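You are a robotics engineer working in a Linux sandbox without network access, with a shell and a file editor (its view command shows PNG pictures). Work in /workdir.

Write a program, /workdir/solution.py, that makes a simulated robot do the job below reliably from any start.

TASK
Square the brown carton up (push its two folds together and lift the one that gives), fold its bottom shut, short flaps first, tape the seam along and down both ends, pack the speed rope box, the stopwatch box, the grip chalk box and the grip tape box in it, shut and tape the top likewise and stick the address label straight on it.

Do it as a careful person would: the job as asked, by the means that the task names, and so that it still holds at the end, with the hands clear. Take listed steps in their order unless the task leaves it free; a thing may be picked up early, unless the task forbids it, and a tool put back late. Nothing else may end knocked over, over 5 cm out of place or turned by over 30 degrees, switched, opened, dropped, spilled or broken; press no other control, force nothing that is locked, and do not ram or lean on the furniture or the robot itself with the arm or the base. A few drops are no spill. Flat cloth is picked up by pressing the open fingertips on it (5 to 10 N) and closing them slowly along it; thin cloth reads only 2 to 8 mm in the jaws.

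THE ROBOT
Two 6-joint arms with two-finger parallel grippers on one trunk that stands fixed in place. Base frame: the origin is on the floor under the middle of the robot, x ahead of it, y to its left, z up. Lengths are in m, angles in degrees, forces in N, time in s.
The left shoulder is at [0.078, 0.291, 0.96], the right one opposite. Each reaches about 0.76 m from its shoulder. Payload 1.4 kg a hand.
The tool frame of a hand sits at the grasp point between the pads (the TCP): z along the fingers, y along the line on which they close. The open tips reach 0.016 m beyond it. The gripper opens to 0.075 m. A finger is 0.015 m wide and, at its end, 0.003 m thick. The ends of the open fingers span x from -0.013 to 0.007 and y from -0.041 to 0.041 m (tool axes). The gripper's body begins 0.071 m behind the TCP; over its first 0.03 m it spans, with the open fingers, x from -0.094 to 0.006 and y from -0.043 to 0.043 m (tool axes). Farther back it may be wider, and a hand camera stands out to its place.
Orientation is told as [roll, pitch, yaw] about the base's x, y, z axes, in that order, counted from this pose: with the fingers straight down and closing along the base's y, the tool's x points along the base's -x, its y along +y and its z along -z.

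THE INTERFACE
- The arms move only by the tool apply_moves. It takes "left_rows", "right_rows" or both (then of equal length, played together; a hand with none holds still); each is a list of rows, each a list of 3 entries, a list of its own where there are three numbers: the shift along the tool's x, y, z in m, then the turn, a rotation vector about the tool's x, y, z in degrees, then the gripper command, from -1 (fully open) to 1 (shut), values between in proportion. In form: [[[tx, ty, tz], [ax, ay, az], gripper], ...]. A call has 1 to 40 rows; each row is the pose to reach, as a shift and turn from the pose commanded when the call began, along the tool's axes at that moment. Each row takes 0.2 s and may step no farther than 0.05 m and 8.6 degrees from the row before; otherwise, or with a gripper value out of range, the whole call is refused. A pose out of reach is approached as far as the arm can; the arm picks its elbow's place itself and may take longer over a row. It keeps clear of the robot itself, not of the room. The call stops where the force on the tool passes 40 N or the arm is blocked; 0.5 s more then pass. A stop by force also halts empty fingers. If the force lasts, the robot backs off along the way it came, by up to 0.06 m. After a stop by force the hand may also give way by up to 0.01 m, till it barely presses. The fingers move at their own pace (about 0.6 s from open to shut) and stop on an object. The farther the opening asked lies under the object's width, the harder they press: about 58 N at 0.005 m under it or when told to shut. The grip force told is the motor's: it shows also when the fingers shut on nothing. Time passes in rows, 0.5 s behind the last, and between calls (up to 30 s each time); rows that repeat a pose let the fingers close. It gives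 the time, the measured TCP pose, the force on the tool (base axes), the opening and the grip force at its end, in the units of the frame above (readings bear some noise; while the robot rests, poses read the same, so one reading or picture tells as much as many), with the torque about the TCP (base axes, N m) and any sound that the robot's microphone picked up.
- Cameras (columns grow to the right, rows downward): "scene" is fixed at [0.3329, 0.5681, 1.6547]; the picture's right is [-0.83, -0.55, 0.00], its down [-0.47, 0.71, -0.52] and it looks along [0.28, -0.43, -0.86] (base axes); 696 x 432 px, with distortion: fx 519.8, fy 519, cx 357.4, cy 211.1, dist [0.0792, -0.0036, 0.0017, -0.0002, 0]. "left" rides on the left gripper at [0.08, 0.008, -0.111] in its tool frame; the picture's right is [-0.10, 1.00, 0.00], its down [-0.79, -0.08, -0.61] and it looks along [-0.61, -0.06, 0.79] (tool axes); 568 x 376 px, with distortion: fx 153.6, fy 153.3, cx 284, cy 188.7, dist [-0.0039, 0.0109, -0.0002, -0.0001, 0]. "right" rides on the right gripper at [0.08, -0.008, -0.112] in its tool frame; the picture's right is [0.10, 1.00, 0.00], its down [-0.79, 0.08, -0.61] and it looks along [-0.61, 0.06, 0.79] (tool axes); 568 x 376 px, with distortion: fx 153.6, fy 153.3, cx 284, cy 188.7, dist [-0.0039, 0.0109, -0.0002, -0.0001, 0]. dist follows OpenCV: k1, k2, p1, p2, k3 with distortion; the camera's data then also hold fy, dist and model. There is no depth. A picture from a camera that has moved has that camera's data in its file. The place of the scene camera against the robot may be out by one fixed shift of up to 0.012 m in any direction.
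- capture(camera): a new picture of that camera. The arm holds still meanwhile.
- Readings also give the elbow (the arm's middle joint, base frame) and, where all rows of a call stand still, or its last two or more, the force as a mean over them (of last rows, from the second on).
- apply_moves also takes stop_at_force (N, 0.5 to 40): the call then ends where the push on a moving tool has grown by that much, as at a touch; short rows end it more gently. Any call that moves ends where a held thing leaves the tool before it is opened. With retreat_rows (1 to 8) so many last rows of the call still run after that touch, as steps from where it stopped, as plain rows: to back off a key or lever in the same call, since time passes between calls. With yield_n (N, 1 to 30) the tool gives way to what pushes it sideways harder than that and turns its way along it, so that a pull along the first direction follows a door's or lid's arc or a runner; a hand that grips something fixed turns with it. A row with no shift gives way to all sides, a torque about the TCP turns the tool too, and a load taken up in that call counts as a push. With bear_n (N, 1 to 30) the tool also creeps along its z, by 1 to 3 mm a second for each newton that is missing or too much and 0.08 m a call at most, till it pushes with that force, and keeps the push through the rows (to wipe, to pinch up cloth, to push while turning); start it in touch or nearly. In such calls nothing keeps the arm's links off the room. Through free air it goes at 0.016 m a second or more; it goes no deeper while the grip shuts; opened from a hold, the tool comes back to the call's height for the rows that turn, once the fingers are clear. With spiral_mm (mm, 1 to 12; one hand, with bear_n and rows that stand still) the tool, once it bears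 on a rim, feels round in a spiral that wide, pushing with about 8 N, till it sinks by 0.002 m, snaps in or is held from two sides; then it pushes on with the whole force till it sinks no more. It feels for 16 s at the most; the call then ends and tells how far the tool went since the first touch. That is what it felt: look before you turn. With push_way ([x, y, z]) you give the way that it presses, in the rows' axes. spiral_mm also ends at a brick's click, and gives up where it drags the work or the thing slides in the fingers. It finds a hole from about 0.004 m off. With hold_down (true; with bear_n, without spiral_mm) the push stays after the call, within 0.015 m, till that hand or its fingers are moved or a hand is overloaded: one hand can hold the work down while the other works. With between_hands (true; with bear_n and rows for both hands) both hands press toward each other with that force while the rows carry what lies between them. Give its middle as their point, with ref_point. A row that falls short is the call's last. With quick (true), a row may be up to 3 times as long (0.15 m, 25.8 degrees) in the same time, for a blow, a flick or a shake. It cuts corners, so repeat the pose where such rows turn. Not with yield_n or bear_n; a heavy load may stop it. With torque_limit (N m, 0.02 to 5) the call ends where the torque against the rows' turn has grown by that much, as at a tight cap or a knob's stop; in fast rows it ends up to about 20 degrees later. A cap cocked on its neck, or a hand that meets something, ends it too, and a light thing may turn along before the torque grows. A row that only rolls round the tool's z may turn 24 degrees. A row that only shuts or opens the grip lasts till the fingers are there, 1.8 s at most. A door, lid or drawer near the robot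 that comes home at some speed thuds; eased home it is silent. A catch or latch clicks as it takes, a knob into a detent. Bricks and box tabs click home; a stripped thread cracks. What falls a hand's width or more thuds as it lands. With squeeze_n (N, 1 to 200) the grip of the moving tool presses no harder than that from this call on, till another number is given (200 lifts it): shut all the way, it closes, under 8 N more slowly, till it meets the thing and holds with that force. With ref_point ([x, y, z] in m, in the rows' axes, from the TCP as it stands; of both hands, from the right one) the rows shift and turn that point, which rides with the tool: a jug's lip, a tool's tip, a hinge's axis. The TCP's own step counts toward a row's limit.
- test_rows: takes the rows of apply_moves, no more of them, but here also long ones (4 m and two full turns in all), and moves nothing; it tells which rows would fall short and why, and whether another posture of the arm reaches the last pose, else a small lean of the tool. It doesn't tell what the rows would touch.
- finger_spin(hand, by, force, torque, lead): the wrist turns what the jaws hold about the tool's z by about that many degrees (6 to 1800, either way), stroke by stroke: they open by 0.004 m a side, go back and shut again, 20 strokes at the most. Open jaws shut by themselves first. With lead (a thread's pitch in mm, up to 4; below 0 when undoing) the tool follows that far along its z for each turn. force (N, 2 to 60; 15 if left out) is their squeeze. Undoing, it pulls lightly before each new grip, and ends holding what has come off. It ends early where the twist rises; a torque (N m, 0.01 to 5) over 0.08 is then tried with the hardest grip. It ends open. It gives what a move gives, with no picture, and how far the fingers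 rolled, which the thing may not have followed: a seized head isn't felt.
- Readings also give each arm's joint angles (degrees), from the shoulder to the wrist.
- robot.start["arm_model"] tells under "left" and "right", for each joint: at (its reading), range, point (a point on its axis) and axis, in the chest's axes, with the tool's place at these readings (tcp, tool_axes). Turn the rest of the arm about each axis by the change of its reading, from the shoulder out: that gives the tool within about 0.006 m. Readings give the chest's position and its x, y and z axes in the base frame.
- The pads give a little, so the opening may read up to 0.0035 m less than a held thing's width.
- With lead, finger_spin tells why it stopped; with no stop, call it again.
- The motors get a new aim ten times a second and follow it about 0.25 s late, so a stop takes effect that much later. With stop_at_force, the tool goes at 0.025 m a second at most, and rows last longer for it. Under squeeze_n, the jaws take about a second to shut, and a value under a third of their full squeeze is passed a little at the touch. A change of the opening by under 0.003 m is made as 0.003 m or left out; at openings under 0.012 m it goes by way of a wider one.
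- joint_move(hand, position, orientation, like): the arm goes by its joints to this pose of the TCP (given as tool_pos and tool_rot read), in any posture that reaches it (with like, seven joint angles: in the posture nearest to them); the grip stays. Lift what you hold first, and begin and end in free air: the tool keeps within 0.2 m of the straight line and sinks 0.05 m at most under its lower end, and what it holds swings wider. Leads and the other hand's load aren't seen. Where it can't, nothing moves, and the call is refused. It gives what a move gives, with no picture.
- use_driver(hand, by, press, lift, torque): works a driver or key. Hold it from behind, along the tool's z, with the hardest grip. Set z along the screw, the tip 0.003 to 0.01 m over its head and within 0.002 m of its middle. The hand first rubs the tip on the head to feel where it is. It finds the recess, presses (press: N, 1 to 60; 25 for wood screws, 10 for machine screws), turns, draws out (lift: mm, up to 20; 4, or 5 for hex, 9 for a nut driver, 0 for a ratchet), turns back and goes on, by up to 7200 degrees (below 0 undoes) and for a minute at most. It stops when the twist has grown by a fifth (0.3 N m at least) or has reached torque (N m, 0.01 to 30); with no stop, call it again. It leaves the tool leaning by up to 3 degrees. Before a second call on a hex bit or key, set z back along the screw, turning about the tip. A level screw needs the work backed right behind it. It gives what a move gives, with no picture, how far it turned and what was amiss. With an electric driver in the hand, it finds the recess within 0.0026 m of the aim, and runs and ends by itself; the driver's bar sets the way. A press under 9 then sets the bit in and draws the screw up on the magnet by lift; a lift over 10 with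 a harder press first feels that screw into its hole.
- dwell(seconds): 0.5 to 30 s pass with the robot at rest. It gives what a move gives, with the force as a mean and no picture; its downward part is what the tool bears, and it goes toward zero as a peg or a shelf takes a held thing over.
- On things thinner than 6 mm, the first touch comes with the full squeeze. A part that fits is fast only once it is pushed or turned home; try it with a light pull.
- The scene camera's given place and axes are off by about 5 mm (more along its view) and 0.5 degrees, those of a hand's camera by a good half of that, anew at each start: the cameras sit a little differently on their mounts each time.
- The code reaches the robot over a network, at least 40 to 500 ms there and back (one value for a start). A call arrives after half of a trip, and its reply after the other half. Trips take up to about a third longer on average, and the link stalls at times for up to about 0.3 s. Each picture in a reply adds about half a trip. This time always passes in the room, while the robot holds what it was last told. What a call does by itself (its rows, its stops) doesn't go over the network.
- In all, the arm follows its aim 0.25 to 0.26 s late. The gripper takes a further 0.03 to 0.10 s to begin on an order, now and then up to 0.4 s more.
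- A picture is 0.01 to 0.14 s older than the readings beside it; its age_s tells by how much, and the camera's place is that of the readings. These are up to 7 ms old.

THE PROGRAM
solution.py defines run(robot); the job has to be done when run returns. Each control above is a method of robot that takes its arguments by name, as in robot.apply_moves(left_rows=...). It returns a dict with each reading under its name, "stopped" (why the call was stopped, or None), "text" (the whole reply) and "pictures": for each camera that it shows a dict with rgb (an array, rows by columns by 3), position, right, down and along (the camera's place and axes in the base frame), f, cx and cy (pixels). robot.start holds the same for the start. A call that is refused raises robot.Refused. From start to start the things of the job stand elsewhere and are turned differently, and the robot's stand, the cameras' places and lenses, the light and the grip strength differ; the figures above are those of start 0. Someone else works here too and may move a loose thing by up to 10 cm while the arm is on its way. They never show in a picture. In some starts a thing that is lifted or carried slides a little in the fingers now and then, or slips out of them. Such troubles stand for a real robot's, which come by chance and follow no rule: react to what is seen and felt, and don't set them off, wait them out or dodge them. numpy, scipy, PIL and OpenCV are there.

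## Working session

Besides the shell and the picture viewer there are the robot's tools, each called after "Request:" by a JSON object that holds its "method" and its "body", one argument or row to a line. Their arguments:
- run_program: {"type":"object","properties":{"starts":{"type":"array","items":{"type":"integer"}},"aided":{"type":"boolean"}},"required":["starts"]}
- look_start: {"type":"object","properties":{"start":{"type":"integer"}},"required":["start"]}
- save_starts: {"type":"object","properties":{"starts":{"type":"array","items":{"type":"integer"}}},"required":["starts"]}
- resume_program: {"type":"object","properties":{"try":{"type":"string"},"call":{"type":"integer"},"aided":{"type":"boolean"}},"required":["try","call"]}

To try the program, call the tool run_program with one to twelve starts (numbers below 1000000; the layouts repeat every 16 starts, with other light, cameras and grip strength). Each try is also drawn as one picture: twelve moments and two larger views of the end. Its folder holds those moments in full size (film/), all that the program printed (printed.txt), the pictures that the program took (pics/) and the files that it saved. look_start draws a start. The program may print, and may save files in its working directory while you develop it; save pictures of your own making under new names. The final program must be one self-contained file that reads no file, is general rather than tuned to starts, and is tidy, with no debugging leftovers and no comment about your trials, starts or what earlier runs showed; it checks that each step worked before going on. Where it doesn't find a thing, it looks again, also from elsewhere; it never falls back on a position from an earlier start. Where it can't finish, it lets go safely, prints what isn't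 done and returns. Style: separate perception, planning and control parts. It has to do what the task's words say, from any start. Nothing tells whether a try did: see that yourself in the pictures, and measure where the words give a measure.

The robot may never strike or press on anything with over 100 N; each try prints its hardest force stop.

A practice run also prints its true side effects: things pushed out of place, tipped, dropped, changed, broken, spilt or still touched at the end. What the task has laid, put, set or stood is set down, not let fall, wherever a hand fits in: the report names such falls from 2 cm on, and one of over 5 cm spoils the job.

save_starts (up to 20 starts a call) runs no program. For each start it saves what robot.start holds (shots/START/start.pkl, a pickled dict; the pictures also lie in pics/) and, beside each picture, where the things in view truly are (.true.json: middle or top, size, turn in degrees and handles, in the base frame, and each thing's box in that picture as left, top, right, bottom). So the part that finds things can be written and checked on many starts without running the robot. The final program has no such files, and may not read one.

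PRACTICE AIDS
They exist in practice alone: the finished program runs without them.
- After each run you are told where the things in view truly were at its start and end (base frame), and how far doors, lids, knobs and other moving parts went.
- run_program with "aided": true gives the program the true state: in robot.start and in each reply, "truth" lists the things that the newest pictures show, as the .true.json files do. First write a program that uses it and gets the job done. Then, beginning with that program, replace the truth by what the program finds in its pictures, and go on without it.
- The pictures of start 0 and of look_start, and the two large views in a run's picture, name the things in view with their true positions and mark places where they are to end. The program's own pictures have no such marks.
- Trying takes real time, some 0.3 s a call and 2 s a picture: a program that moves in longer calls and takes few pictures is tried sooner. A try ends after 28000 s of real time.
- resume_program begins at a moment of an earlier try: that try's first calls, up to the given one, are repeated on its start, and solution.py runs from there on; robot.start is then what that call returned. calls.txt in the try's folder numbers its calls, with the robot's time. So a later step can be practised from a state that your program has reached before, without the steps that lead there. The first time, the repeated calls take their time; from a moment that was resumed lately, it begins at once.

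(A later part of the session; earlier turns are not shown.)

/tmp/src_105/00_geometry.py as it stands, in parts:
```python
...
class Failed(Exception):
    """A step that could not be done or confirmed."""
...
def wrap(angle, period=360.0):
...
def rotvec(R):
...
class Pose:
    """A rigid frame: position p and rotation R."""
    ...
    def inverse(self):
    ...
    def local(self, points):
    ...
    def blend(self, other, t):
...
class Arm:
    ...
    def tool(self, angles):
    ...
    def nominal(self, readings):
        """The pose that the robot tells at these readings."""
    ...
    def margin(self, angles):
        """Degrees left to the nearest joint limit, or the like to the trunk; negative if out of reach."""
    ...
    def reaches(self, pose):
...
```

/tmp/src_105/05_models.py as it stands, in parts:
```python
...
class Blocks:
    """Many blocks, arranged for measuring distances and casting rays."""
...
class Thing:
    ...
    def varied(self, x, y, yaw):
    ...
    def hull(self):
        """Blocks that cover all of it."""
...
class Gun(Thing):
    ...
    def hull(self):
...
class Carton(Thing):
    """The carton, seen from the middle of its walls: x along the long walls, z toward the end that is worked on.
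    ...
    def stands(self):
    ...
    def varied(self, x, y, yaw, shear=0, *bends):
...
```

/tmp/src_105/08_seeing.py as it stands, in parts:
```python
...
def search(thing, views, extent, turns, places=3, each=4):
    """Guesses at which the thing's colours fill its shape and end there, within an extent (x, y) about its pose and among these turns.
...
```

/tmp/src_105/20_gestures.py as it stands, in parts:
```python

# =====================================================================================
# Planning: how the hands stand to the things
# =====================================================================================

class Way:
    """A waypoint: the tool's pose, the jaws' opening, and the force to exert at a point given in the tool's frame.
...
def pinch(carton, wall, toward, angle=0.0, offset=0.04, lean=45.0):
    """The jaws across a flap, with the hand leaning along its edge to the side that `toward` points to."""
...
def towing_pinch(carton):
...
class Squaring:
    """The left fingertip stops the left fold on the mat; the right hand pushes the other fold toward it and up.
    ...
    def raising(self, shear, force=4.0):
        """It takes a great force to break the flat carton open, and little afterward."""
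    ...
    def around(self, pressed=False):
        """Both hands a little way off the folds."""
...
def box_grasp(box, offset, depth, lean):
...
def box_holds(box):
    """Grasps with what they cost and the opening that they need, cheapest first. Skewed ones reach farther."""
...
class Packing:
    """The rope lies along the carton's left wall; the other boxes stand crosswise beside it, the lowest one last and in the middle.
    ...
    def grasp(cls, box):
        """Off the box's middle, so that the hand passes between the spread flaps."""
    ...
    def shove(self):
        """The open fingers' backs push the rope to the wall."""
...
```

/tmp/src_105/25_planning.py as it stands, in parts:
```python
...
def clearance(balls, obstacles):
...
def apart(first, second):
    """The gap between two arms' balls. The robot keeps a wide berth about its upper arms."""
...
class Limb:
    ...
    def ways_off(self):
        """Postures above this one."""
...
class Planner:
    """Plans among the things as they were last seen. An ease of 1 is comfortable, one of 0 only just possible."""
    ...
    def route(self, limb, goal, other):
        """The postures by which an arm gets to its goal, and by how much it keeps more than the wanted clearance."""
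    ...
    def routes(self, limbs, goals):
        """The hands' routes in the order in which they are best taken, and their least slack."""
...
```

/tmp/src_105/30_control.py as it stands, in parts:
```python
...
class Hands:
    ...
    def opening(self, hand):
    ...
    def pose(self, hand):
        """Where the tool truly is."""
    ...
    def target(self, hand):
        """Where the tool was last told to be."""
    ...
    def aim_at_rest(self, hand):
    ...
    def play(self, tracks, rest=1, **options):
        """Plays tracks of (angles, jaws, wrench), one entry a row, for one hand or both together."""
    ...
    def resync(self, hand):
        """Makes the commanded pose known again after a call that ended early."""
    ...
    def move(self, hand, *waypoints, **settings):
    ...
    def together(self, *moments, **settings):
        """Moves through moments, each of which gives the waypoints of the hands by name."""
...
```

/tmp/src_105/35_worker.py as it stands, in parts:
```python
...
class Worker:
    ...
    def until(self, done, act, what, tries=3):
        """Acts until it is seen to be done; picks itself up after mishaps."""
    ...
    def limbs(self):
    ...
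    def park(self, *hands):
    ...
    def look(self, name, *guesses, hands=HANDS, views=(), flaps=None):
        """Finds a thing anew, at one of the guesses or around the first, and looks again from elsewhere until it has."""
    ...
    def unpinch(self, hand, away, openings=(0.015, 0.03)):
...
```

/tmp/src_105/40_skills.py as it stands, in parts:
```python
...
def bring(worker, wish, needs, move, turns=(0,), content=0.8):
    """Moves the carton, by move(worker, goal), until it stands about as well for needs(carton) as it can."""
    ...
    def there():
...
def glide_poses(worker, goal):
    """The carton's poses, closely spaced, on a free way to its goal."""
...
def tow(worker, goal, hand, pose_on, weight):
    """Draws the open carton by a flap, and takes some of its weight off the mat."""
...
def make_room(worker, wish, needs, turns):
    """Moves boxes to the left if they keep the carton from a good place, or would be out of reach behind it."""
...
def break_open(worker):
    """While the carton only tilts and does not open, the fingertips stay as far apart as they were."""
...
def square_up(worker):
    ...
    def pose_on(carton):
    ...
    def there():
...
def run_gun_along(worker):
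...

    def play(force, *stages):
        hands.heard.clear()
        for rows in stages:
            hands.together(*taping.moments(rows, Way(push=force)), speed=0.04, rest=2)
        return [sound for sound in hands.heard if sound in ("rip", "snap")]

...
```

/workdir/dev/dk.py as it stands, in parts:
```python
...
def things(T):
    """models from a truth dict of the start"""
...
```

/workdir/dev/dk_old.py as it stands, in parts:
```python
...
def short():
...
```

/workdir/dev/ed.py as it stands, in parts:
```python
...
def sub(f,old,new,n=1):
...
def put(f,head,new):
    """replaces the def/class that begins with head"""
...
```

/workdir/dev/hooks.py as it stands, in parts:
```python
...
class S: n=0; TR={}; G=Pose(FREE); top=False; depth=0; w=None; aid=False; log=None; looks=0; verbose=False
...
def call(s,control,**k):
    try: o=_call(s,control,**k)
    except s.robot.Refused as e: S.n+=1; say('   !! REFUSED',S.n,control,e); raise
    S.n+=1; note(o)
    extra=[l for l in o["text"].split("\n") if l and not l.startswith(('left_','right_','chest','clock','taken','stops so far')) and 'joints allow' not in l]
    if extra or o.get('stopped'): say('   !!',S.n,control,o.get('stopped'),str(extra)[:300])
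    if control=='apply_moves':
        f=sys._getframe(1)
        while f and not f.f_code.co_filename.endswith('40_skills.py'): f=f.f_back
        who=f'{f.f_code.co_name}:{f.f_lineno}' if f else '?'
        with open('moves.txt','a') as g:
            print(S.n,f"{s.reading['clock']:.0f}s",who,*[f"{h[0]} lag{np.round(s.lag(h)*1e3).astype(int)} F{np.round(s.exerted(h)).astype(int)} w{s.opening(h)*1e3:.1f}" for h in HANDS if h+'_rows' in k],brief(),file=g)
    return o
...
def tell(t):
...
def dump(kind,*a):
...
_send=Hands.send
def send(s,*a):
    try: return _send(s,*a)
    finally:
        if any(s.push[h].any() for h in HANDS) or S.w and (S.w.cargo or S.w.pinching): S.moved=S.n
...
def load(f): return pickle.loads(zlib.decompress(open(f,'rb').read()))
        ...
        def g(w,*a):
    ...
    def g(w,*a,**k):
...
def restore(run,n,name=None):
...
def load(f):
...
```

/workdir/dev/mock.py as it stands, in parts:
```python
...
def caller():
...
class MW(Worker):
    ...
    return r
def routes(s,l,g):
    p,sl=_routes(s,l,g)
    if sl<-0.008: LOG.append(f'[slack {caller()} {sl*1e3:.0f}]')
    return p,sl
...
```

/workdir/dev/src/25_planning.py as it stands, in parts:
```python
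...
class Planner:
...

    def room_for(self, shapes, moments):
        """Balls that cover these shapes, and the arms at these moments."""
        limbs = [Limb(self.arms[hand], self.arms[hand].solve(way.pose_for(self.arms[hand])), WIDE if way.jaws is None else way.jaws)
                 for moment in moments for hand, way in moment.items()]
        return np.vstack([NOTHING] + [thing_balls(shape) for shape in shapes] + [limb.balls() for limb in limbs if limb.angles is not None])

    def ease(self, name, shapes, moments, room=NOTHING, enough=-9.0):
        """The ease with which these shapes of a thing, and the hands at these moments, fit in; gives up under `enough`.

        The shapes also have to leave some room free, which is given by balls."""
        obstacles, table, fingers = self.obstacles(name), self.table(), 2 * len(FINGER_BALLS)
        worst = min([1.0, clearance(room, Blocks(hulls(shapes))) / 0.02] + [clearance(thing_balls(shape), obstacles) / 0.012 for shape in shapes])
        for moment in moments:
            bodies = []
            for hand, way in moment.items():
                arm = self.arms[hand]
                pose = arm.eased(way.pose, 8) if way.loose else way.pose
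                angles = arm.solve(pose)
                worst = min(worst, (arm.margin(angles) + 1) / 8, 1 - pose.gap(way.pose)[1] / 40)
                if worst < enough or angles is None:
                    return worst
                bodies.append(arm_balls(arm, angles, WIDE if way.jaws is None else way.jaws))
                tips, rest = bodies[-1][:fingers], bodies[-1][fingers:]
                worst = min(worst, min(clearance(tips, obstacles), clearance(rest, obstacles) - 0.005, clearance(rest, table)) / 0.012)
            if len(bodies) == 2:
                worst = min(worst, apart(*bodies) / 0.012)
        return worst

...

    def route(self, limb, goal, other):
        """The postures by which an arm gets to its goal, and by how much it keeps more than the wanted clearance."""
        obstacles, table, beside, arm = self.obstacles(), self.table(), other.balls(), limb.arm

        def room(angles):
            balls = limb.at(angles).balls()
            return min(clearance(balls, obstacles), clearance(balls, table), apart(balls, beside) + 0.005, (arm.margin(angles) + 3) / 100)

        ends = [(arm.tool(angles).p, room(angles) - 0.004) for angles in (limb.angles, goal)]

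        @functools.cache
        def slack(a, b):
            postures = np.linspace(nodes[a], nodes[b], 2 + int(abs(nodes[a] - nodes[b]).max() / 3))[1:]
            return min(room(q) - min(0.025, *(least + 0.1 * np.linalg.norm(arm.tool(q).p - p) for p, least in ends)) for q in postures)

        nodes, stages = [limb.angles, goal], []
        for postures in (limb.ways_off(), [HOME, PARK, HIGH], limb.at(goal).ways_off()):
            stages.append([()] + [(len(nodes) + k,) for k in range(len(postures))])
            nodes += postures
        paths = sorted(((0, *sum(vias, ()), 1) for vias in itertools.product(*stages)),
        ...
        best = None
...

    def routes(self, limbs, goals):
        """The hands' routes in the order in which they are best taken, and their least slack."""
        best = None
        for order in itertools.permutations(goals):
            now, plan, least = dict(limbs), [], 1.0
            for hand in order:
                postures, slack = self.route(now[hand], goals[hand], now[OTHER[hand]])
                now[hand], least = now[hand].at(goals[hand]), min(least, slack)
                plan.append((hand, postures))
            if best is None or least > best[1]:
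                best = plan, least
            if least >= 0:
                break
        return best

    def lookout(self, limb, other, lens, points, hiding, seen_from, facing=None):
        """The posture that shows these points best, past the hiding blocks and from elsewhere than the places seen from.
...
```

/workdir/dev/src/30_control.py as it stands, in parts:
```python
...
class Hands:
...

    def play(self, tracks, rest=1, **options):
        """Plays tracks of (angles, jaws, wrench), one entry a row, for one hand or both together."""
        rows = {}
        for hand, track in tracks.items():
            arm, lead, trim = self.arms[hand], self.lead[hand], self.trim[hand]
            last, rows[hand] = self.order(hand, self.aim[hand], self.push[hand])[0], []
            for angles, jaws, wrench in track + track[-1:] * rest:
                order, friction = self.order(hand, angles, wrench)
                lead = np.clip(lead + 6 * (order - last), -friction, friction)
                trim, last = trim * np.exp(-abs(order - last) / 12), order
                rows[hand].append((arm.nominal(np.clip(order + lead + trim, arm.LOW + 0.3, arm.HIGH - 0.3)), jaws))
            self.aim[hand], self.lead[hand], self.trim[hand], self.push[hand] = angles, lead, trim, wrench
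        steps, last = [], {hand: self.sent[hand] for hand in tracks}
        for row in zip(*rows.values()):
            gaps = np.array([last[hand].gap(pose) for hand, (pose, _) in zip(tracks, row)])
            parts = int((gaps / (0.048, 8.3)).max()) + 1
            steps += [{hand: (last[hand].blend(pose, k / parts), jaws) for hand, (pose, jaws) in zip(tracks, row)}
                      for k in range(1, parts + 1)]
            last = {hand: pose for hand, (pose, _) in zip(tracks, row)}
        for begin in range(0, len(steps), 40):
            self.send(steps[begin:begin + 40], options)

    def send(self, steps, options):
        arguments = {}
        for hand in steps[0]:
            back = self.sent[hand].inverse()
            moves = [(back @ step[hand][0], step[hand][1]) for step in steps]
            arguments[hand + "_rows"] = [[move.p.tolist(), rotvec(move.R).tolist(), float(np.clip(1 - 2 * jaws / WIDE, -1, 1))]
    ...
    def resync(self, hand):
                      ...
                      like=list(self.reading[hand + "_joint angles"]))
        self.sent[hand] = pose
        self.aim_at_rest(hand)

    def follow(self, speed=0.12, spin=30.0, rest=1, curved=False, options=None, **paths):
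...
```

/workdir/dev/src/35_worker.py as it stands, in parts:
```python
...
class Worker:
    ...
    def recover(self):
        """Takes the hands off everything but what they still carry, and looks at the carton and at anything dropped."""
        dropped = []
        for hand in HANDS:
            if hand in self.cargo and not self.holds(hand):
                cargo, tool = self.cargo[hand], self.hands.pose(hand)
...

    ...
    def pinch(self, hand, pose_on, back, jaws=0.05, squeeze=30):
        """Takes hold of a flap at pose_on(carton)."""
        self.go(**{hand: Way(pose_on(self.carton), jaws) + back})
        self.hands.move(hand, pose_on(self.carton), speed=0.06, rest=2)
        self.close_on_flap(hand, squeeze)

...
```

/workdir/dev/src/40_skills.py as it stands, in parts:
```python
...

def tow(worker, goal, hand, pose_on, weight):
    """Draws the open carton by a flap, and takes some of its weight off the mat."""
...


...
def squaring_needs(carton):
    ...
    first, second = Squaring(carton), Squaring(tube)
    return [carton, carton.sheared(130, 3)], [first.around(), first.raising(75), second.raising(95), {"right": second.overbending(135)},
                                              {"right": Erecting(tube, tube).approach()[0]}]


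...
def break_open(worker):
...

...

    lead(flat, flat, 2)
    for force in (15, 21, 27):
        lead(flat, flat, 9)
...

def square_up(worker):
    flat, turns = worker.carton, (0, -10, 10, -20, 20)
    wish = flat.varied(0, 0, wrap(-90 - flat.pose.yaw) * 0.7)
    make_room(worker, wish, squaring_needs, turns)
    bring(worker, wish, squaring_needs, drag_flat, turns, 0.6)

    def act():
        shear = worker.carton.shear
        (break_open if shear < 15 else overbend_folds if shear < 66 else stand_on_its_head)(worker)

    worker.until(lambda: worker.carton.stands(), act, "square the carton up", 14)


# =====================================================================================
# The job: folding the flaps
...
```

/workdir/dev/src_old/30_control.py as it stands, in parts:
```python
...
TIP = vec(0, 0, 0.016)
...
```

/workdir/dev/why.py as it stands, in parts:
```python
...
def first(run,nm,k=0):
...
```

```bash
cd /workdir/dev; cat ed.py; cat > e1.py <<'E'
from ed import *
put('30_control','def play','''def play(self, tracks, rest=1, **options):
        """Plays tracks of (angles, jaws, wrench), one entry a row, for one hand or both together."""
        rows = {}
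        for hand, track in tracks.items():
            arm, lead, trim = self.arms[hand], self.lead[hand], self.trim[hand]
            last, rows[hand] = self.order(hand, self.aim[hand], self.push[hand])[0], []
            for angles, jaws, wrench in track + track[-1:] * rest:
                order, friction = self.order(hand, angles, wrench)
                lead = np.clip(lead + 6 * (order - last), -friction, friction)
                trim, last = trim * np.exp(-abs(order - last) / 12), order
                rows[hand].append((arm.nominal(np.clip(order + lead + trim, arm.LOW + 0.3, arm.HIGH - 0.3)), jaws))
            self.aim[hand], self.lead[hand], self.trim[hand], self.push[hand] = angles, lead, trim, wrench
        rows = [dict(zip(tracks, row)) for row in zip(*rows.values())]
        while rows:
            rows = self.spaced(rows)
            rows = self.send(rows[:40], options) + rows[40:]

    def spaced(self, rows):
        """The rows, with as many put between them as it takes to keep the steps short."""
        spaced, last = [], dict(self.sent)
        for row in rows:
            parts = int(max(max(np.divide(last[hand].gap(pose), (0.048, 8.3))) for hand, (pose, _) in row.items())) + 1
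            spaced += [{hand: (last[hand].blend(pose, k / parts), jaws) for hand, (pose, jaws) in row.items()}
                       for k in range(1, parts + 1)]
            last.update({hand: pose for hand, (pose, _) in row.items()})
        return spaced
''')
put('30_control','def send','''def send(self, rows, options):
        """Makes one call. Returns the rows that are left if it was stopped for a thing that has not really left the jaws."""
        arguments, openings = {}, {hand: self.opening(hand) for hand in HANDS}
        rows = [{hand: row.get(hand, (self.sent[hand], self.jaws[hand])) for hand in rows[0]} for row in rows]
        for hand in rows[0]:
            back = self.sent[hand].inverse()
            moves = [(back @ row[hand][0], np.clip(1 - 2 * row[hand][1] / WIDE, -1, 1)) for row in rows]
            arguments[hand + "_rows"] = [[move.p.tolist(), rotvec(move.R).tolist(), float(grip)] for move, grip in moves]
            self.sent[hand], self.jaws[hand] = rows[-1][hand]
        try:
            reply = self.call("apply_moves", **arguments, **options)
            trouble = reply["stopped"] or "out of reach" in reply["text"] and "a pose was out of reach"
        except self.robot.Refused as refusal:
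            trouble = str(refusal)
        if not trouble:
            return []
        standing = {hand: (self.sent[hand], self.jaws[hand]) for hand in HANDS if self.push[hand].any()}
        for hand in HANDS:
            self.resync(hand)
        slip = re.search(r"row (\\d+) \\((\\w+) hand\\): the held thing left", trouble)
        if slip and self.opening(slip[2]) > 0.8 * openings[slip[2]] - 0.0001:
            return [standing | row for row in rows[min(int(slip[1]), len(rows) - 1):]]
        for hand in HANDS:
            self.aim_at_rest(hand)
        raise Failed(trouble)
''')
sub('30_control','''        self.sent[hand] = pose
        self.aim_at_rest(hand)
''','''        self.sent[hand] = pose
''')
sub('35_worker','''        dropped = []
        for hand in HANDS:
''','''        dropped = []
        for hand in sorted(("right", "left"), key=self.pinching.__contains__):
''')
sub('35_worker','''        self.go(**{hand: Way(pose_on(self.carton), jaws) + back})
        self.hands.move(hand, pose_on(self.carton), speed=0.06, rest=2)
''','''        way, higher = Way(pose_on(self.carton), jaws), max(0, 0.05 - back[2]) * Z
        self.go(**{hand: way + (back + higher)})
        self.hands.move(hand, *[way + back] * higher.any(), way, speed=0.06, rest=2)
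''')
sub('25_planning','''                tips, rest = bodies[-1][:fingers], bodies[-1][fingers:]
                worst = min(worst, min(clearance(tips, obstacles), clearance(rest, obstacles) - 0.005, clearance(rest, table)) / 0.012)
''','''                tips, rest = bodies[-1][:fingers], bodies[-1][fingers:]
                rising = np.vstack([bodies[-1][:fingers + len(BODY_BALLS)] + (0, 0, height, 0) for height in (0.035, 0.07)])
                room = min(clearance(np.vstack([tips, rising]), obstacles), clearance(rest, obstacles) - 0.005, clearance(rest, table))
                worst = min(worst, room / 0.012, self.foothold(pose.at(TIP)))
''')
sub('25_planning','''    def room_for(self''','''    def foothold(self, tip):
        """The ease of a fingertip that stands on the mat: it would catch on the mat's edge."""
        if tip[2] > MAT + 0.0045:
            return 1.0
        return 0.4 + max(-0.012, (MAT_SIZE[:2] / 2 - abs(self.things["mat"].pose.local(tip)[:2])).min()) / 0.03

    def room_for(self''')
E
python e1.py; grep -n "^TIP\|^MAT\|^TABLE" src/*.py; python - <<'E'
from hooks import *
c=restore('105_start21',59,'break_open').carton
s=Squaring(c)
for h,w in s.around().items(): print(h,np.round(s.floor.local(w.pose.at(TIP)),4))
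for n in Box.KINDS:
    b=Box(n,Pose((0,0,0))); print(n,b.size,[round((b.size[2]/2+g.at(TIP)[2])*1e3) for g in (Packing.grasp(b),box_grasp(b,0,0.02,0))], sorted({round((b.size[2]/2+g.at(TIP)[2])*1e3) for c,g,o in box_holds(b)}))
E
```

```text
"""helpers for editing the sources"""
import re
def sub(f,old,new,n=1):
    p=[x for x in __import__('glob').glob('/workdir/dev/src/*.py') if f in x][0]; s=open(p).read()
    assert s.count(old)>=1 and (n!=1 or s.count(old)==1),(f,old,s.count(old)); open(p,'w').write(s.replace(old,new))
def put(f,head,new):
    """replaces the def/class that begins with head"""
    p=[x for x in __import__('glob').glob('/workdir/dev/src/*.py') if f in x][0]; s=open(p).read()
    ms=list(re.finditer(r'^( *)'+re.escape(head),s,re.M)); assert len(ms)==1,(head,len(ms)); m=ms[0]; ind=len(m.group(1))
    e=re.compile(r'\n+ {0,%d}[^ \n]'%ind).search(s,m.end()); end=e.start() if e else len(s.rstrip('\n'))
    start=m.start()
    if not new.strip(): start=len(s[:start].rstrip('\n'))
    open(p,'w').write(s[:start]+new.strip('\n')+s[end:])
src/05_models.py:7:TABLE, MAT = 0.72, 0.722
src/05_models.py:8:MAT_SIZE = vec(0.30, 0.42, 0.002)Traceback (most recent call last):
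  File "<stdin>", line 1, in <module>
  File "/workdir/dev/hooks.py", line 3, in <module>
    from dk import *
  File "/workdir/dev/dk.py", line 5, in <module>
    for f in sorted(glob.glob('/workdir/dev/src/*.py')): exec(compile(open(f).read(),f,'exec'),sol.__dict__)
                                                              ~~~~~~~^^^^^^^^^^^^^^^^^^^^^^^^^
  File "/workdir/dev/src/30_control.py", line 123
    def spaced(self, rows):
                           ^
IndentationError: unindent does not match any outer indentation level
```

```bash
cd /workdir/dev; sed -i 's/^def play(self/    def play(self/; s/^def send(self/    def send(self/' src/30_control.py; sed -n 104,166p src/30_control.py | cut -c1-60 | grep -n "def "; grep -n "TIP =\|TIP,.*=" src/*.py | head -3; python - <<'E'
from hooks import *
c=restore('105_start21',59,'break_open').carton
s=Squaring(c)
for h,w in s.around().items(): print(h,np.round(s.floor.local(w.pose.at(TIP)),4))
for n in Box.KINDS:
    b=Box(n,Pose((0,0,0))); print(n,b.size,[round((b.size[2]/2+g.at(TIP)[2])*1e3) for g in (Packing.grasp(b),box_grasp(b,0,0.02,0))], sorted({round((b.size[2]/2+g.at(TIP)[2])*1e3) for c,g,o in box_holds(b)}))
E
diff /tmp/src_105/30_control.py src/30_control.py | grep -c .
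```

```text
3:    def play(self, tracks, rest=1, **options):
20:    def spaced(self, rows):
30:    def send(self, rows, options):
56:    def resync(self, hand):
src/00_geometry.py:21:SHUT, WIDE, TIP = 0.0, 0.075, 0.016 * Z
src/00_geometry.py:219:            if self.reaches(Pose(tips - R @ TIP, R)) >= margin:
src/20_gestures.py:12:    def __init__(self, pose=None, jaws=None, push=None, at=TIP, loose=False):
left [-0.111  0.     0.   ]
right [ 0.267 -0.     0.005]
speed rope box [0.15  0.048 0.036] [22, 16] [16, 17, 18, 19, 20, 21]
grip chalk box [0.07  0.052 0.036] [24, 16] [16, 17, 18, 19, 20]
grip tape box [0.09  0.046 0.034] [22, 14] [14, 15, 16, 17, 18, 19]
stopwatch box [0.085 0.056 0.028] [16, 8] [8, 9, 11, 12, 13, 14, 15]
63
```

```bash
cd /workdir/dev; cat > e2.py <<'E'
from ed import *
put('25_planning','def foothold','''    def foothold(self, way):
        """The ease of a fingertip that presses on the mat: it would catch on the mat's edge."""
        tip = self.things["mat"].pose.local(way.pose.at(TIP))
        if way.push is None or way.push[2] >= 0 or tip[2] > 0.01:
            return 1.0
        return 0.4 + max(-0.012, (MAT_SIZE[:2] / 2 - abs(tip[:2])).min()) / 0.03
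''')
sub('25_planning','self.foothold(pose.at(TIP))','self.foothold(way)')
sub('40_skills','[first.around(), first.raising(75)','[first.around(True), first.raising(75)')
sub('40_skills','''    lead(flat, flat, 2)
''','''    hands.together(*[squaring.raising(flat, force) for force in np.arange(2, 9, 0.5)], speed=0.04)
''')
put('40_skills','def square_up','''def square_up(worker):
    flat, turns = worker.carton, (0, -10, 10, -20, 20)
    wish = flat.varied(0, 0, wrap(-90 - flat.pose.yaw) * 0.7)
    make_room(worker, wish, squaring_needs, turns)

    def act():
        if worker.carton.shear < 15:
            bring(worker, wish, squaring_needs, drag_flat, turns, 0.6)
            break_open(worker)
        else:
            (overbend_folds if worker.carton.shear < 66 else stand_on_its_head)(worker)

    worker.until(lambda: worker.carton.stands(), act, "square the carton up", 14)
''')
put('25_planning','def route(','''    def route(self, limb, goal, other, other_at_last):
        """The postures by which an arm gets to its goal, and by how much it keeps more than the wanted clearance.

        Near its start and its goal, it may be as close to things as it has to be there."""
        obstacles, table, beside, arm = self.obstacles(), self.table(), other.balls(), limb.arm

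        def room(angles, beside=beside):
            balls = limb.at(angles).balls()
            return min(clearance(balls, obstacles), clearance(balls, table), apart(balls, beside) + 0.005, (arm.margin(angles) + 3) / 100)

        ends = [(arm.tool(limb.angles).p, room(limb.angles) - 0.004), (arm.tool(goal).p, room(goal, other_at_last.balls()) - 0.004)]

        @functools.cache
        def slack(a, b):
            postures = np.linspace(nodes[a], nodes[b], 2 + int(abs(nodes[a] - nodes[b]).max() / 3))[1:]
            return min(room(q) - min(0.025, *(least + 0.1 * np.linalg.norm(arm.tool(q).p - p) for p, least in ends)) for q in postures)

        nodes, stages = [limb.angles, goal], []
        for postures in (limb.ways_off(), [HOME, PARK, HIGH], limb.at(goal).ways_off()):
            stages.append([()] + [(len(nodes) + k,) for k in range(len(postures))])
            nodes += postures
        paths = sorted(((0, *sum(vias, ()), 1) for vias in itertools.product(*stages)),
                       key=lambda path: sum(abs(nodes[a] - nodes[b]) @ (2, 2, 1.5, 1, 1, 0.5) + 5 for a, b in zip(path, path[1:])))
        best = None
        for path in paths:
            least = min(slack(a, b) for a, b in zip(path, path[1:]))
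            if best is None or least > best[1]:
                best = [nodes[k] for k in path[1:]], least
            if least >= 0:
                break
        return best
''')
put('25_planning','def routes(','''    def routes(self, limbs, goals):
        """The hands' routes in the order in which they are best taken, and their least slack; one may have to wait aside first."""
        best, orders = None, list(itertools.permutations(goals.items()))
        last = {hand: limb.at(goals.get(hand, limb.angles)) for hand, limb in limbs.items()}
        for legs in orders + [((order[1][0], PARK), *order) for order in orders if len(order) > 1]:
            now, plan, least = dict(limbs), [], 1.0
            for hand, goal in legs:
                postures, slack = self.route(now[hand], goal, now[OTHER[hand]], last[OTHER[hand]])
                now[hand], least = now[hand].at(goal), min(least, slack)
                plan.append((hand, postures))
            if best is None or least > best[1] + 0.003 * (len(legs) > 2):
                best = plan, least
            if least >= 0:
                break
        return best
''')
put('40_skills','def tow(','''def tow(worker, goal, holds, weight):
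    """Draws the open carton by a flap, and takes some of its weight off the mat.

    Of the holds, each a hand and its pose_on(carton), it takes the first among those that get farthest."""
    hands, carton, way = worker.hands, worker.carton, glide_poses(worker, goal)

    def within_reach(hand, pose_on):
        def reached(pose):
            return all(hands.arms[hand].reaches(pose_on(carton.but(pose=pose + rise * Z))) > -3 for rise in (0, 0.01))
        return list(itertools.takewhile(reached, [carton.pose] + way))[1:]

    hand, pose_on = max(holds, key=lambda hold: len(within_reach(*hold)))
    poses = within_reach(hand, pose_on)
    if not poses:
        raise Failed("no flap is within reach")
    if hand not in worker.pinching:
        worker.let_go_of_flaps()
        worker.pinch(hand, pose_on, 0.06 * Z, squeeze=50 if weight > Carton.WEIGHT else 30)
    worker.park(OTHER[hand])
    grasp, lift = carton.pose.inverse() @ hands.target(hand), 0.004 * Z * (weight > 0)
    hands.load[hand] = weight, grasp.local(FREE) * (weight <= Carton.WEIGHT)
    hands.move(hand, *[Way(pose @ grasp + lift, push=FREE) for pose in [carton.pose] + poses], speed=0.05, spin=20)
    hands.load[hand] = None
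    hands.move(hand, poses[-1] @ grasp, rest=2)
    worker.things["carton"] = carton.but(pose=poses[-1])
    worker.unpinch(hand, 0.06 * Z)
    worker.look("carton", worker.carton, carton)
''')
E
python e2.py; grep -n "tow\b\|tow,\|towing_pinch\|packing_pinch" src/*.py; sed -n '/^def packing_pinch/,/^def /p' src/20_gestures.py; python - <<'E'
from hooks import *
w=restore('105_start26',568,'tow'); c=w.carton; H=w.hands
print(tell(c))
goal=c.put(.502,-.065,-38); way=glide_poses(w,goal)
cands={'tow R':('right',towing_pinch),'pack L':('left',packing_pinch),
 'R near +y':('right',lambda c:pinch(c,2,c.pose.R[:,1],0,0,20)),
 'L near 20':('left',lambda c:pinch(c,2,c.pose.R[:,1],0,0,20)),
 'R near 45':('right',lambda c:pinch(c,2,-c.pose.R[:,1],0,0,45)),
 'R far':('right',lambda c:pinch(c,0,-c.pose.R[:,1],0,0,20)),
 'R far 45':('right',lambda c:pinch(c,0,-c.pose.R[:,1],0,0,45)),
 'L far 45':('left',lambda c:pinch(c,0,c.pose.R[:,1],0,0,45)),}
for n,(h,p) in cands.items():
    print(n,round(H.arms[h].reaches(p(c)+0.06*Z)),[round(H.arms[h].reaches(p(c.but(pose=q)))) for q in [c.pose]+way])
E
```

```text
src/20_gestures.py:57:def towing_pinch(carton):
src/20_gestures.py:370:def packing_pinch(carton):
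src/35_worker.py:70:                self.stow(thing.but(pose=thing.pose + 0.008 * Z))
src/35_worker.py:235:            self.stow(self.things[name])
src/35_worker.py:280:    def stow(self, box):
src/40_skills.py:66:def tow(worker, goal, holds, weight):
src/40_skills.py:509:    bring(worker, sealing_place(worker), needs, functools.partial(tow, hand="left", pose_on=pose_on, weight=0), (0, -5, 5, -10, 10), 1)
src/40_skills.py:523:        return shapes, moments + [flaps_pushed(pushes, angle) for angle in (0, 128)] + [{"right": Way(towing_pinch(carton), SHUT)}]
src/40_skills.py:525:    bring(worker, sealing_place(worker), needs, functools.partial(tow, hand="right", pose_on=towing_pinch, weight=2), (0, -5, 5, -10, 10), 1)
src/40_skills.py:756:    worker.stow(cargo.thing.but(pose=packing.place(cargo.thing, 0.035 * on_others)))
src/40_skills.py:765:    worker.pinch("left", packing_pinch, 0.05 * Z)
src/40_skills.py:790:    packing, moments = Packing(carton), [{"right": Way(towing_pinch(carton), SHUT)}]
src/40_skills.py:794:    return [carton], moments + [{"right": way, "left": Way(packing_pinch(carton), SHUT)} for way in packing.shove()[2:5:2]]
src/40_skills.py:802:    bring(worker, wish, packing_needs, functools.partial(tow, hand="right", pose_on=towing_pinch, weight=Carton.WEIGHT), (0, 8, -8, 16), 1)
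def packing_pinch(carton):
    """The left hand holds the near short flap, against the shove."""
    return pinch(carton, 2, carton.pose.R[:, 1], 0, 0.055, 55)


def label_place(carton):
(0.385,-0.276,0.772) y38 zz1.0 sh91 up[-1 -50 -2 -56]
tow R -27 [-27, -16, -5, 7, 19, 30, 38, 41, 43, 45, 45, 44, 43, 40]
pack L 14 [0, 5, 11, 18, 26, 33, 37, 41, 43, 37, 34, 27, 7, -19]
R near +y 33 [27, 29, 32, 35, 30, 19, 9, 0, -9, -17, -25, -32, -39, -45]
L near 20 -99 [-99, -99, -99, -99, -99, -99, -99, 14, 23, 24, 24, 22, 19, 15]
R near 45 -42 [-42, -34, -25, -15, -2, 12, 28, 41, 43, 45, 46, 46, 46, 47]
R far -6 [-6, 1, 7, 9, 9, 9, 10, 10, 10, 10, 9, 3, -99, -99]
R far 45 -36 [-22, -18, -14, -9, -2, 5, 14, 22, 31, 39, 47, 53, 57, 61]
L far 45 -99 [16, 10, -99, -99, -99, -99, -99, -99, -99, -99, -99, -99, -99, -99]
```

```bash
cd /workdir/dev; cat > e3.py <<'E'
from ed import *
sub('40_skills','        worker.let_go_of_flaps()\n','')
sub('40_skills','functools.partial(tow, hand="left", pose_on=pose_on, weight=0)','functools.partial(tow, holds=[("left", pose_on)], weight=0)')
sub('40_skills','functools.partial(tow, hand="right", pose_on=towing_pinch, weight=2)','functools.partial(tow, holds=TOWING_HOLDS, weight=2)')
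sub('40_skills','functools.partial(tow, hand="right", pose_on=towing_pinch, weight=Carton.WEIGHT)','functools.partial(tow, holds=TOWING_HOLDS, weight=Carton.WEIGHT)')
put('20_gestures','def towing_pinch','''def towing_pinch(carton, side=-1):
    return pinch(carton, 2, side * carton.pose.R[:, 1], 0, 0, 20)


def packing_pinch(carton):
    """The left hand holds the near short flap, against the shove."""
    return pinch(carton, 2, carton.pose.R[:, 1], 0, 0.055, 55)


TOWING_HOLDS = [("right", towing_pinch), ("right", functools.partial(towing_pinch, side=1)), ("left", packing_pinch)]
''')
s=open('src/20_gestures.py').read()
old='''def packing_pinch(carton):
    """The left hand holds the near short flap, against the shove."""
    return pinch(carton, 2, carton.pose.R[:, 1], 0, 0.055, 55)


def label_place'''
assert old in s
open('src/20_gestures.py','w').write(s.replace(old,'def label_place'))
sub('40_skills','''# =====================================================================================
# =====================================================================================
''','''# =====================================================================================
# The job: the label
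# =====================================================================================
''') if '''# =====================================================================================
# =====================================================================================
''' in open('src/40_skills.py').read() else None
E
python e3.py; sed -n 1,200p mock.py | head -90; (time python mock.py '[5,10]') 2>&1 | tail -20
```

```text
"""dry run of the job on a kinematic stand-in for each layout: catches crashes, unreachable poses and near misses"""
import sys,io,contextlib,traceback; sys.path.insert(0,'/workdir/dev')
from dk import *
class Robot:
    class Refused(Exception): pass
    start=pickle.load(open('/workdir/shots/9/start.pkl','rb'))
def caller():
    f=sys._getframe(2)
    while f and not f.f_code.co_filename.endswith('40_skills.py'): f=f.f_back
    return f'{f.f_code.co_name}:{f.f_lineno}' if f else '?'
class MH(Hands):
    def angles(s,h): return s.aim.get(h,HOME)
    def opening(s,h): return max(s.jaws[h],s.width[h])
    def grip(s,h,squeeze):
        f=sys._getframe(1).f_locals; s.jaws[h]=0; s.width[h]=f.get('width',0.0003 if squeeze==15 else 0.003); return s.width[h]
    def play(s,tracks,rest=1,**o):
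        s.heard+=['rip']*3; w=s.w; who=caller(); s.calls+=1; s.rows+=len(list(tracks.values())[0])+rest
        ob={n:Blocks(t.hull()) for n,t in w.things.items() if t and n not in('mat','carton','address label')}; tb=w.planner.table()
        for row in zip(*tracks.values()):
            for h,(q,j,wr) in zip(tracks,row):
                s.aim[h],s.jaws[h],s.push[h]=q,j,wr
                if j>0: s.width[h]=0
            L=w.limbs(); B={h:L[h].balls() for h in HANDS}
            s.note(who,'apart',apart(*B.values())*1e3,0)
            for h in tracks:
                s.note(who,'margin '+h[0],s.arms[h].margin(s.aim[h]),1)
                s.note(who,'table '+h[0],clearance(B[h][-31:],tb)*1e3,5)
                for n,b in ob.items(): s.note(who,n.replace(' box','')+' '+h[0],clearance(B[h] if h not in w.cargo else B[h][-45:],b)*1e3,-3 if any(x in who for x in('ferry','put_in','take_','put_gun','drag_box','shove','part_')) else 3)
    def note(s,who,what,v,lim):
        if v<lim: s.bad[who,what]=min(v,s.bad.get((who,what),99))
class MW(Worker):
    def __init__(s,k):
        super().__init__(Robot); V,arms,T,W,G=pickle.load(open(f'/workdir/dev/cal/sw{k}.pkl','rb')); o=things(T)
        H=s.hands; H.__class__=MH; H.arms.update(arms); H.w=s; H.width=dict.fromkeys(HANDS,0); H.bad={}; H.calls=H.rows=0; s.pics=0
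        for n in Box.KINDS: W[n]=o[n].but(pose=G@o[n].pose)
        s.things.update(W); s.first_seen=dict(W); s.log=[]
        for v in V: s.lens[v.name]=copy.copy(v); s.lens[v.name].clear_to=np.where(v.hidden,0,9).astype(np.float32)
        for h in HANDS: H.aim[h]=PARK
    def picture(s,h):
        s.pics+=1; v=copy.copy(s.lens[h]); v.pose=s.hands.pose(h)@s.hands.arms[h].mount; return v
    def identify(s,name,guesses,*a): return guesses[0]
    def check_cargo(s,h,views): return s.cargo[h].grasp
    def sees_tape(s): s.look('carton'); return True
    def judge_inside(s,c,views,packed):
        f=sys._getframe(2).f_code.co_name; P=dict(packed)
        if f=='shove_rope': P[Packing.ROPE]=P[Packing.ROPE].varied(0,0.042,0)
        if f=='part_boxes': P[Packing.CHALK]=P[Packing.CHALK].varied(0.03,0,0); P[Packing.TAPE]=P[Packing.TAPE].varied(-0.03,0,0)
        return {n:b.but(filled=1) for n,b in P.items()}
    def recover(s): raise RuntimeError('recover')
_station=Planner.station; _routes=Planner.routes; _holds=Planner.box_holds; LOG=[]
def station(s,name,wish,needs,*a,**k):
    r=_station(s,name,wish,needs,*a,**k); m=s.merit(name,r,needs)
    if m<0.7 or V: LOG.append(f"{caller().split(':')[0][:5]}/{getattr(needs,'__name__','crea')[:4]} {name.split()[-2] if name!='carton' else ''}({r.pose.p[0]:.2f},{r.pose.p[1]:.2f},{r.pose.yaw:.0f}) {m:.1f}")
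    return r
def routes(s,l,g):
    p,sl=_routes(s,l,g)
    if sl<-0.008: LOG.append(f'[slack {caller()} {sl*1e3:.0f}]')
    return p,sl
Planner.station=station; Planner.routes=routes
V='-v' in sys.argv
if __name__=='__main__':
  for k in eval(sys.argv[1]):
    w=MW(k); t=time.time(); LOG.clear()
    try:
        for what,step in STEPS[1:]: step(w)
        w.finish(); r='ok'
    except BaseException as e:
        c=e.__context__ or e; tb=traceback.extract_tb(c.__traceback__); r='FAIL '+repr(c)+' '+' < '.join(f'{x.name}:{x.lineno}' for x in tb[::-1][:7])
    print(f'== {k} {r} calls {w.hands.calls} rows {w.hands.rows} pics {w.pics} {time.time()-t:.0f}s'); print('  ',' '.join(LOG))
    print("  ","; ".join(f"{a} {b} {v:.0f}" for (a,b),v in w.hands.bad.items() if not (a.split(":")[0] in ("put_gun","ferry","shove_rope","part_boxes") and v>-23 and b.split()[0] in ("tape","speed","grip","stopwatch"))),flush=True)
== 5 FAIL TypeError("can't multiply sequence by non-int of type 'numpy.bool'") pinch:305 < crease_short_flap:366 < <lambda>:499 < until:48 < fold_bottom:499 < <module>:65 calls 78 rows 801 pics 20 28s
   make_/squa (0.39,-0.14,-96) -0.0 make_/squa (0.39,-0.14,-96) -0.0 make_/squa (0.42,-0.08,-96) 0.7 bring/squa (0.42,-0.08,-96) 0.7
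   
== 10 FAIL TypeError("can't multiply sequence by non-int of type 'numpy.bool'") pinch:305 < crease_short_flap:366 < <lambda>:499 < until:48 < fold_bottom:499 < <module>:65 calls 74 rows 755 pics 20 12s
   make_/squa (0.43,-0.18,-91) -0.0
   

real	0m40.842s
user	0m40.330s
sys	0m0.140s
```

```bash
cd /workdir/dev; python - <<'E'
from ed import *
sub('35_worker','''        way, higher = Way(pose_on(self.carton), jaws), max(0, 0.05 - back[2]) * Z
        self.go(**{hand: way + (back + higher)})
        self.hands.move(hand, *[way + back] * higher.any(), way, speed=0.06, rest=2)
''','''        way = Way(pose_on(self.carton), jaws)
        self.go(**{hand: way + (back + max(0, 0.05 - back[2]) * Z)})
        self.hands.move(hand, way + back, way, speed=0.06, rest=2)
''')
E
export OMP_NUM_THREADS=1 OPENBLAS_NUM_THREADS=1; (python mock.py 'range(0,8)' > /tmp/m0.txt 2>&1 &  python mock.py 'range(8,16)' > /tmp/m1.txt 2>&1; wait); cat /tmp/m0.txt /tmp/m1.txt | cut -c1-420
```

```text
== 0 ok calls 508 rows 5718 pics 112 19s
   
   take_label:834 label feeder r -28
== 1 ok calls 528 rows 5948 pics 114 43s
   make_/squa (0.44,-0.18,-105) 0.3 make_/squa (0.44,-0.18,-105) 0.3 lay_g/gun_ tape(0.46,-0.46,46) 0.6 [slack ferry:169 -34]
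   take_label:834 label feeder r -28
== 2 ok calls 501 rows 5630 pics 110 28s
   
   play:611 apart -3; take_label:834 label feeder r -29
While trying to move the grip chalk box: the grip chalk box is out of reach
== 3 FAIL Failed('the grip chalk box is out of reach') drag_box:137 < ferry:153 < <lambda>:179 < until:48 calls 284 rows 3116 pics 68 40s
   make_/squa (0.46,-0.10,-113) 0.6 make_/squa (0.46,-0.10,-113) 0.6 make_/squa (0.46,-0.10,-113) 0.6 make_/squa (0.46,-0.10,-113) 0.6
   
== 4 ok calls 516 rows 5758 pics 112 58s
   make_/squa (0.48,-0.14,-112) 0.2 make_/squa (0.48,-0.14,-112) 0.2 make_/squa (0.48,-0.14,-112) 0.2 make_/squa (0.48,-0.14,-112) 0.2
   take_label:834 label feeder r -28
== 5 ok calls 514 rows 5709 pics 112 51s
   make_/squa (0.39,-0.14,-96) -0.0 make_/squa (0.39,-0.14,-96) -0.0 make_/squa (0.42,-0.08,-96) 0.7 bring/squa (0.42,-0.08,-96) 0.7 bring/need (0.49,-0.02,-38) 0.4
   play:611 apart -25; take_label:834 label feeder r -29
== 6 ok calls 506 rows 5584 pics 112 74s
   make_/squa (0.45,-0.03,-76) 0.1 make_/squa (0.45,-0.03,-76) 0.1 make_/squa (0.45,-0.03,-76) 0.1 make_/squa (0.45,-0.05,-86) 0.3 bring/need (0.49,-0.10,-38) 0.3
   turn_long_flap:424 apart -8; take_label:834 label feeder r -29
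== 7 ok calls 505 rows 5651 pics 110 21s
   
   take_label:834 label feeder r -29
== 8 ok calls 530 rows 5805 pics 120 52s
   make_/squa (0.39,0.00,-78) 0.6 bring/need (0.53,0.01,-33) 0.1
   play:611 apart -24; take_label:834 label feeder r -28
== 9 ok calls 533 rows 5854 pics 116 80s
   make_/squa (0.31,-0.07,-90) -0.3 make_/squa (0.31,-0.07,-90) -0.3 make_/squa (0.41,-0.04,-90) 0.2 make_/squa (0.31,-0.07,-90) -0.3 make_/squa (0.35,-0.05,-80) -0.1 bring/need (0.50,-0.08,-33) 0.7
   take_label:834 label feeder r -29
== 10 ok calls 522 rows 5811 pics 114 29s
   make_/squa (0.43,-0.18,-91) -0.0
   take_label:834 label feeder r -29
== 11 ok calls 521 rows 5786 pics 114 32s
   [slack ferry:170 -21] [slack ferry:170 -12]
   take_label:834 label feeder r -28
== 12 ok calls 501 rows 5651 pics 110 78s
   make_/squa (0.39,-0.18,-89) -0.1 make_/squa (0.39,-0.18,-89) -0.1 make_/squa (0.42,-0.20,-109) 0.5 make_/squa (0.41,-0.18,-79) 0.0 make_/squa (0.42,-0.20,-109) 0.5 spot/asid tape(0.43,0.09,0) 0.6 bring/squa (0.42,-0.20,-109) 0.5
   take_label:834 label feeder r -29
== 13 ok calls 519 rows 5719 pics 112 57s
   make_/squa (0.39,-0.03,-76) 0.3 make_/squa (0.39,-0.03,-76) 0.3 make_/squa (0.39,-0.03,-76) 0.3 bring/need (0.52,-0.02,-33) 0.6
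   play:611 apart -3; take_label:834 label feeder r -29
== 14 ok calls 543 rows 6144 pics 122 42s
   make_/squa (0.46,-0.19,-99) -0.0
   play:611 apart -4; take_label:834 label feeder r -28
== 15 ok calls 513 rows 5762 pics 112 44s
   make_/squa (0.37,-0.23,-91) -0.2 make_/squa (0.37,-0.23,-91) -0.2
   play:611 apart -3; take_label:834 label feeder r -28
```

```bash
cd /workdir/dev; cat > an_m.py <<'E'
import sys; k=int(sys.argv[1]); sys.argv=['mock.py']
from mock import *
import mock
w=MW(k); r0=Planner.routes
def routes(s,l,g):
    p,sl=r0(s,l,g)
    if sl<-0.008:
        print('SLACK',caller(),round(sl*1e3),{h:np.round(q) for h,q in g.items()},{h:np.round(x.angles) for h,x in l.items()},list(w.cargo))
        for n,t in w.things.items():
            if t: print('    ',n,np.round(t.pose.p,3),round(t.pose.yaw))
        now=dict(l)
        for h,ps in p:
            q0=now[h].angles
            for q1 in ps:
                out=[]
                for q in np.linspace(q0,q1,8):
                    b=now[h].at(q).balls(); d={n:clearance(b,Blocks(t.hull())) for n,t in w.things.items() if t and n!='mat'}; d['apart']=apart(b,now[OTHER[h]].balls()); d['table']=clearance(b,s.table()); d['margin']=(now[h].arm.margin(q)+3)/100
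                    n=min(d,key=d.get); out.append(f'{n[:7]} {d[n]*1e3:.0f}')
                print('  ',h,np.round(q1),out); q0=q1
            now[h]=now[h].at(q0)
    return p,sl
Planner.routes=routes
try:
    for what,step in STEPS[1:6]: step(w)
except BaseException as e:
    print(repr(e))
    for n,t in w.things.items():
        if t: print('    ',n,np.round(t.pose.p,3),round(t.pose.yaw))
    pickle.dump((w.things,w.hands.arms),open('/tmp/mw.pkl','wb'))
E
export OMP_NUM_THREADS=1 OPENBLAS_NUM_THREADS=1; (python an_m.py 3 > /tmp/m0.txt 2>&1 ; python an_m.py 11 >> /tmp/m0.txt 2>&1) &  python an_m.py 1 > /tmp/m1.txt 2>&1; wait; cat /tmp/m0.txt /tmp/m1.txt | cut -c1-250; sed -n '/^def box_grasp/,/^class /p' src/20_gestures.py
```

```text
While trying to move the grip chalk box: the grip chalk box is out of reach
RuntimeError('recover')
     carton [ 0.42  -0.169  0.772] 0
     mat [ 0.491 -0.069  0.721] 0
     tape gun [ 0.46  -0.419  0.749] 58
     label feeder [ 0.793 -0.252  0.756] 12
     grip chalk box [ 0.688 -0.198  0.738] -16
     grip tape box [0.643 0.222 0.737] 117
     stopwatch box [0.392 0.259 0.736] 180
     placard [0.795 0.115 0.72 ] 4
SLACK ferry:170 -21 {'right': array([ 51.,  49.,  93.,   1., 121.,  62.])} {'left': array([ 30.,  12., 105.,  25.,  60.,   0.]), 'right': array([ 20.,  76.,  41.,  16., 100.,  37.])} ['right']
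     carton [ 0.42  -0.179  0.772] 0
     mat [ 0.485 -0.079  0.721] -1
     tape gun [ 0.46  -0.431  0.749] 58
     label feeder [ 0.776 -0.267  0.756] 18
     stopwatch box [0.535 0.161 0.735] -104
     placard [0.784 0.12  0.72 ] 0
   right [ 20.  73.  37.  24. 100.  37.] ['carton 24', 'carton 20', 'carton 17', 'carton 14', 'carton 12', 'carton 10', 'carton 10', 'carton 10']
   right [ 51.  49.  93.   1. 121.  62.] ['carton 10', 'carton -6', 'carton 26', 'carton 8', 'apart 5', 'apart -28', 'apart -34', 'apart -14']
SLACK ferry:170 -12 {'left': array([-15.,  10.,  85.,  65.,  90.,   0.]), 'right': array([ 51.,  49.,  93.,   1., 121.,  62.])} {'left': array([ 30.,  12., 105.,  25.,  60.,   0.]), 'right': array([ 20.,  76.,  41.,  16., 100.,  37.])} ['right']
     carton [ 0.42  -0.179  0.772] 0
     mat [ 0.485 -0.079  0.721] -1
     tape gun [ 0.46  -0.431  0.749] 58
     label feeder [ 0.776 -0.267  0.756] 18
     stopwatch box [0.535 0.161 0.735] -104
     placard [0.784 0.12  0.72 ] 0
   left [-15.  10.  85.  65.  90.   0.] ['carton 105', 'carton 131', 'carton 166', 'carton 211', 'stopwat 233', 'stopwat 253', 'table 269', 'margin 235']
   right [ 20.  68.  30.  32. 100.  37.] ['carton 24', 'carton 17', 'carton 13', 'carton 13', 'carton 16', 'carton 24', 'carton 33', 'carton 36']
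   right [ 51.  49.  93.   1. 121.  62.] ['carton 36', 'carton 22', 'carton 34', 'carton 30', 'carton 28', 'carton 35', 'stopwat 22', 'stopwat 21']
SLACK ferry:169 -34 {'right': array([ 57.,  72.,  24.,  82.,  91., -48.])} {'left': array([30., 35., 85., 25., 60., -0.]), 'right': array([-15.,  10.,  85.,  65.,  90.,  -0.])} []
     carton [ 0.42  -0.26   0.772] 0
     mat [ 0.434 -0.182  0.721] -1
     tape gun [ 0.46  -0.462  0.749] 46
     label feeder [ 0.715 -0.393  0.756] -8
     stopwatch box [0.363 0.1   0.734] 105
     placard [0.689 0.    0.72 ] 0
   right [ 57.  63.  30.  81.  91. -48.] ['carton 143', 'carton 123', 'carton 97', 'carton 76', 'apart -4', 'apart -30', 'apart -46', 'apart -60']
   right [ 57.  72.  24.  82.  91. -48.] ['apart -60', 'apart -58', 'apart -54', 'apart -48', 'apart -43', 'apart -38', 'apart -33', 'apart -27']
def box_grasp(box, offset, depth, lean):
    return at_tip(vec(offset, 0, box.size[2] / 2 - depth), from_rpy(0, lean, 0))


def box_holds(box):
    """Grasps with what they cost and the opening that they need, cheapest first. Skewed ones reach farther."""
    holds = []
    for lean, roll, twist, flip in itertools.product((0, -15, 15, 25, 35, 45, 50), (0, -10, 10, -20, 20), (0, -10, 10, -20, 20), (0, 180)):
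        width = box.size[1] / cosd(twist) / cosd(roll)
        opening = width + (0.015 + 0.02 * sind(abs(lean))) * abs(sind(twist)) + 0.012
        height = max(box.size[2] - 0.02, 0.003 + opening / 2 * abs(sind(roll)) + 0.0075 * sind(abs(lean)))
        if opening <= WIDE and height + width / 2 * abs(sind(roll)) <= box.size[2] - 0.006:
            grasp = at_tip(vec(0, 0, height - box.size[2] / 2), rz(twist + flip) @ rx(roll) @ from_rpy(0, -lean, 0))
            holds.append((abs(lean) / 120 + (abs(roll) + abs(twist)) / 50, grasp, min(WIDE, opening + 0.01)))
    return sorted(holds, key=lambda hold: hold[0])


def box_drags(arm, box):
    """The side of a closed fingertip on a box's top, from all sides and with what each way costs."""
    outward = atand(*(box.pose.p - arm.base.p)[1::-1])
    for lean, turn, spin in itertools.product((30, 38, 44, 50), range(-120, 121, 20), (90, -90)):
        out = rz(outward + turn) @ X
        R = rotation(lean * np.cross(out, Z)) @ from_rpy(0, 0, outward + turn + spin)
        yield lean / 60, box.pose.inverse() @ at_tip(box.pose.at(0, 0, box.size[2] / 2 + 0.002) - 0.008 * out * (not box.on_the_mat()), R)


def label_grasp(incline):
    return at_tip(vec(-0.03, 0, 0), axes((cosd(incline), 0, -sind(incline)), -Y))


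class Packing:
```

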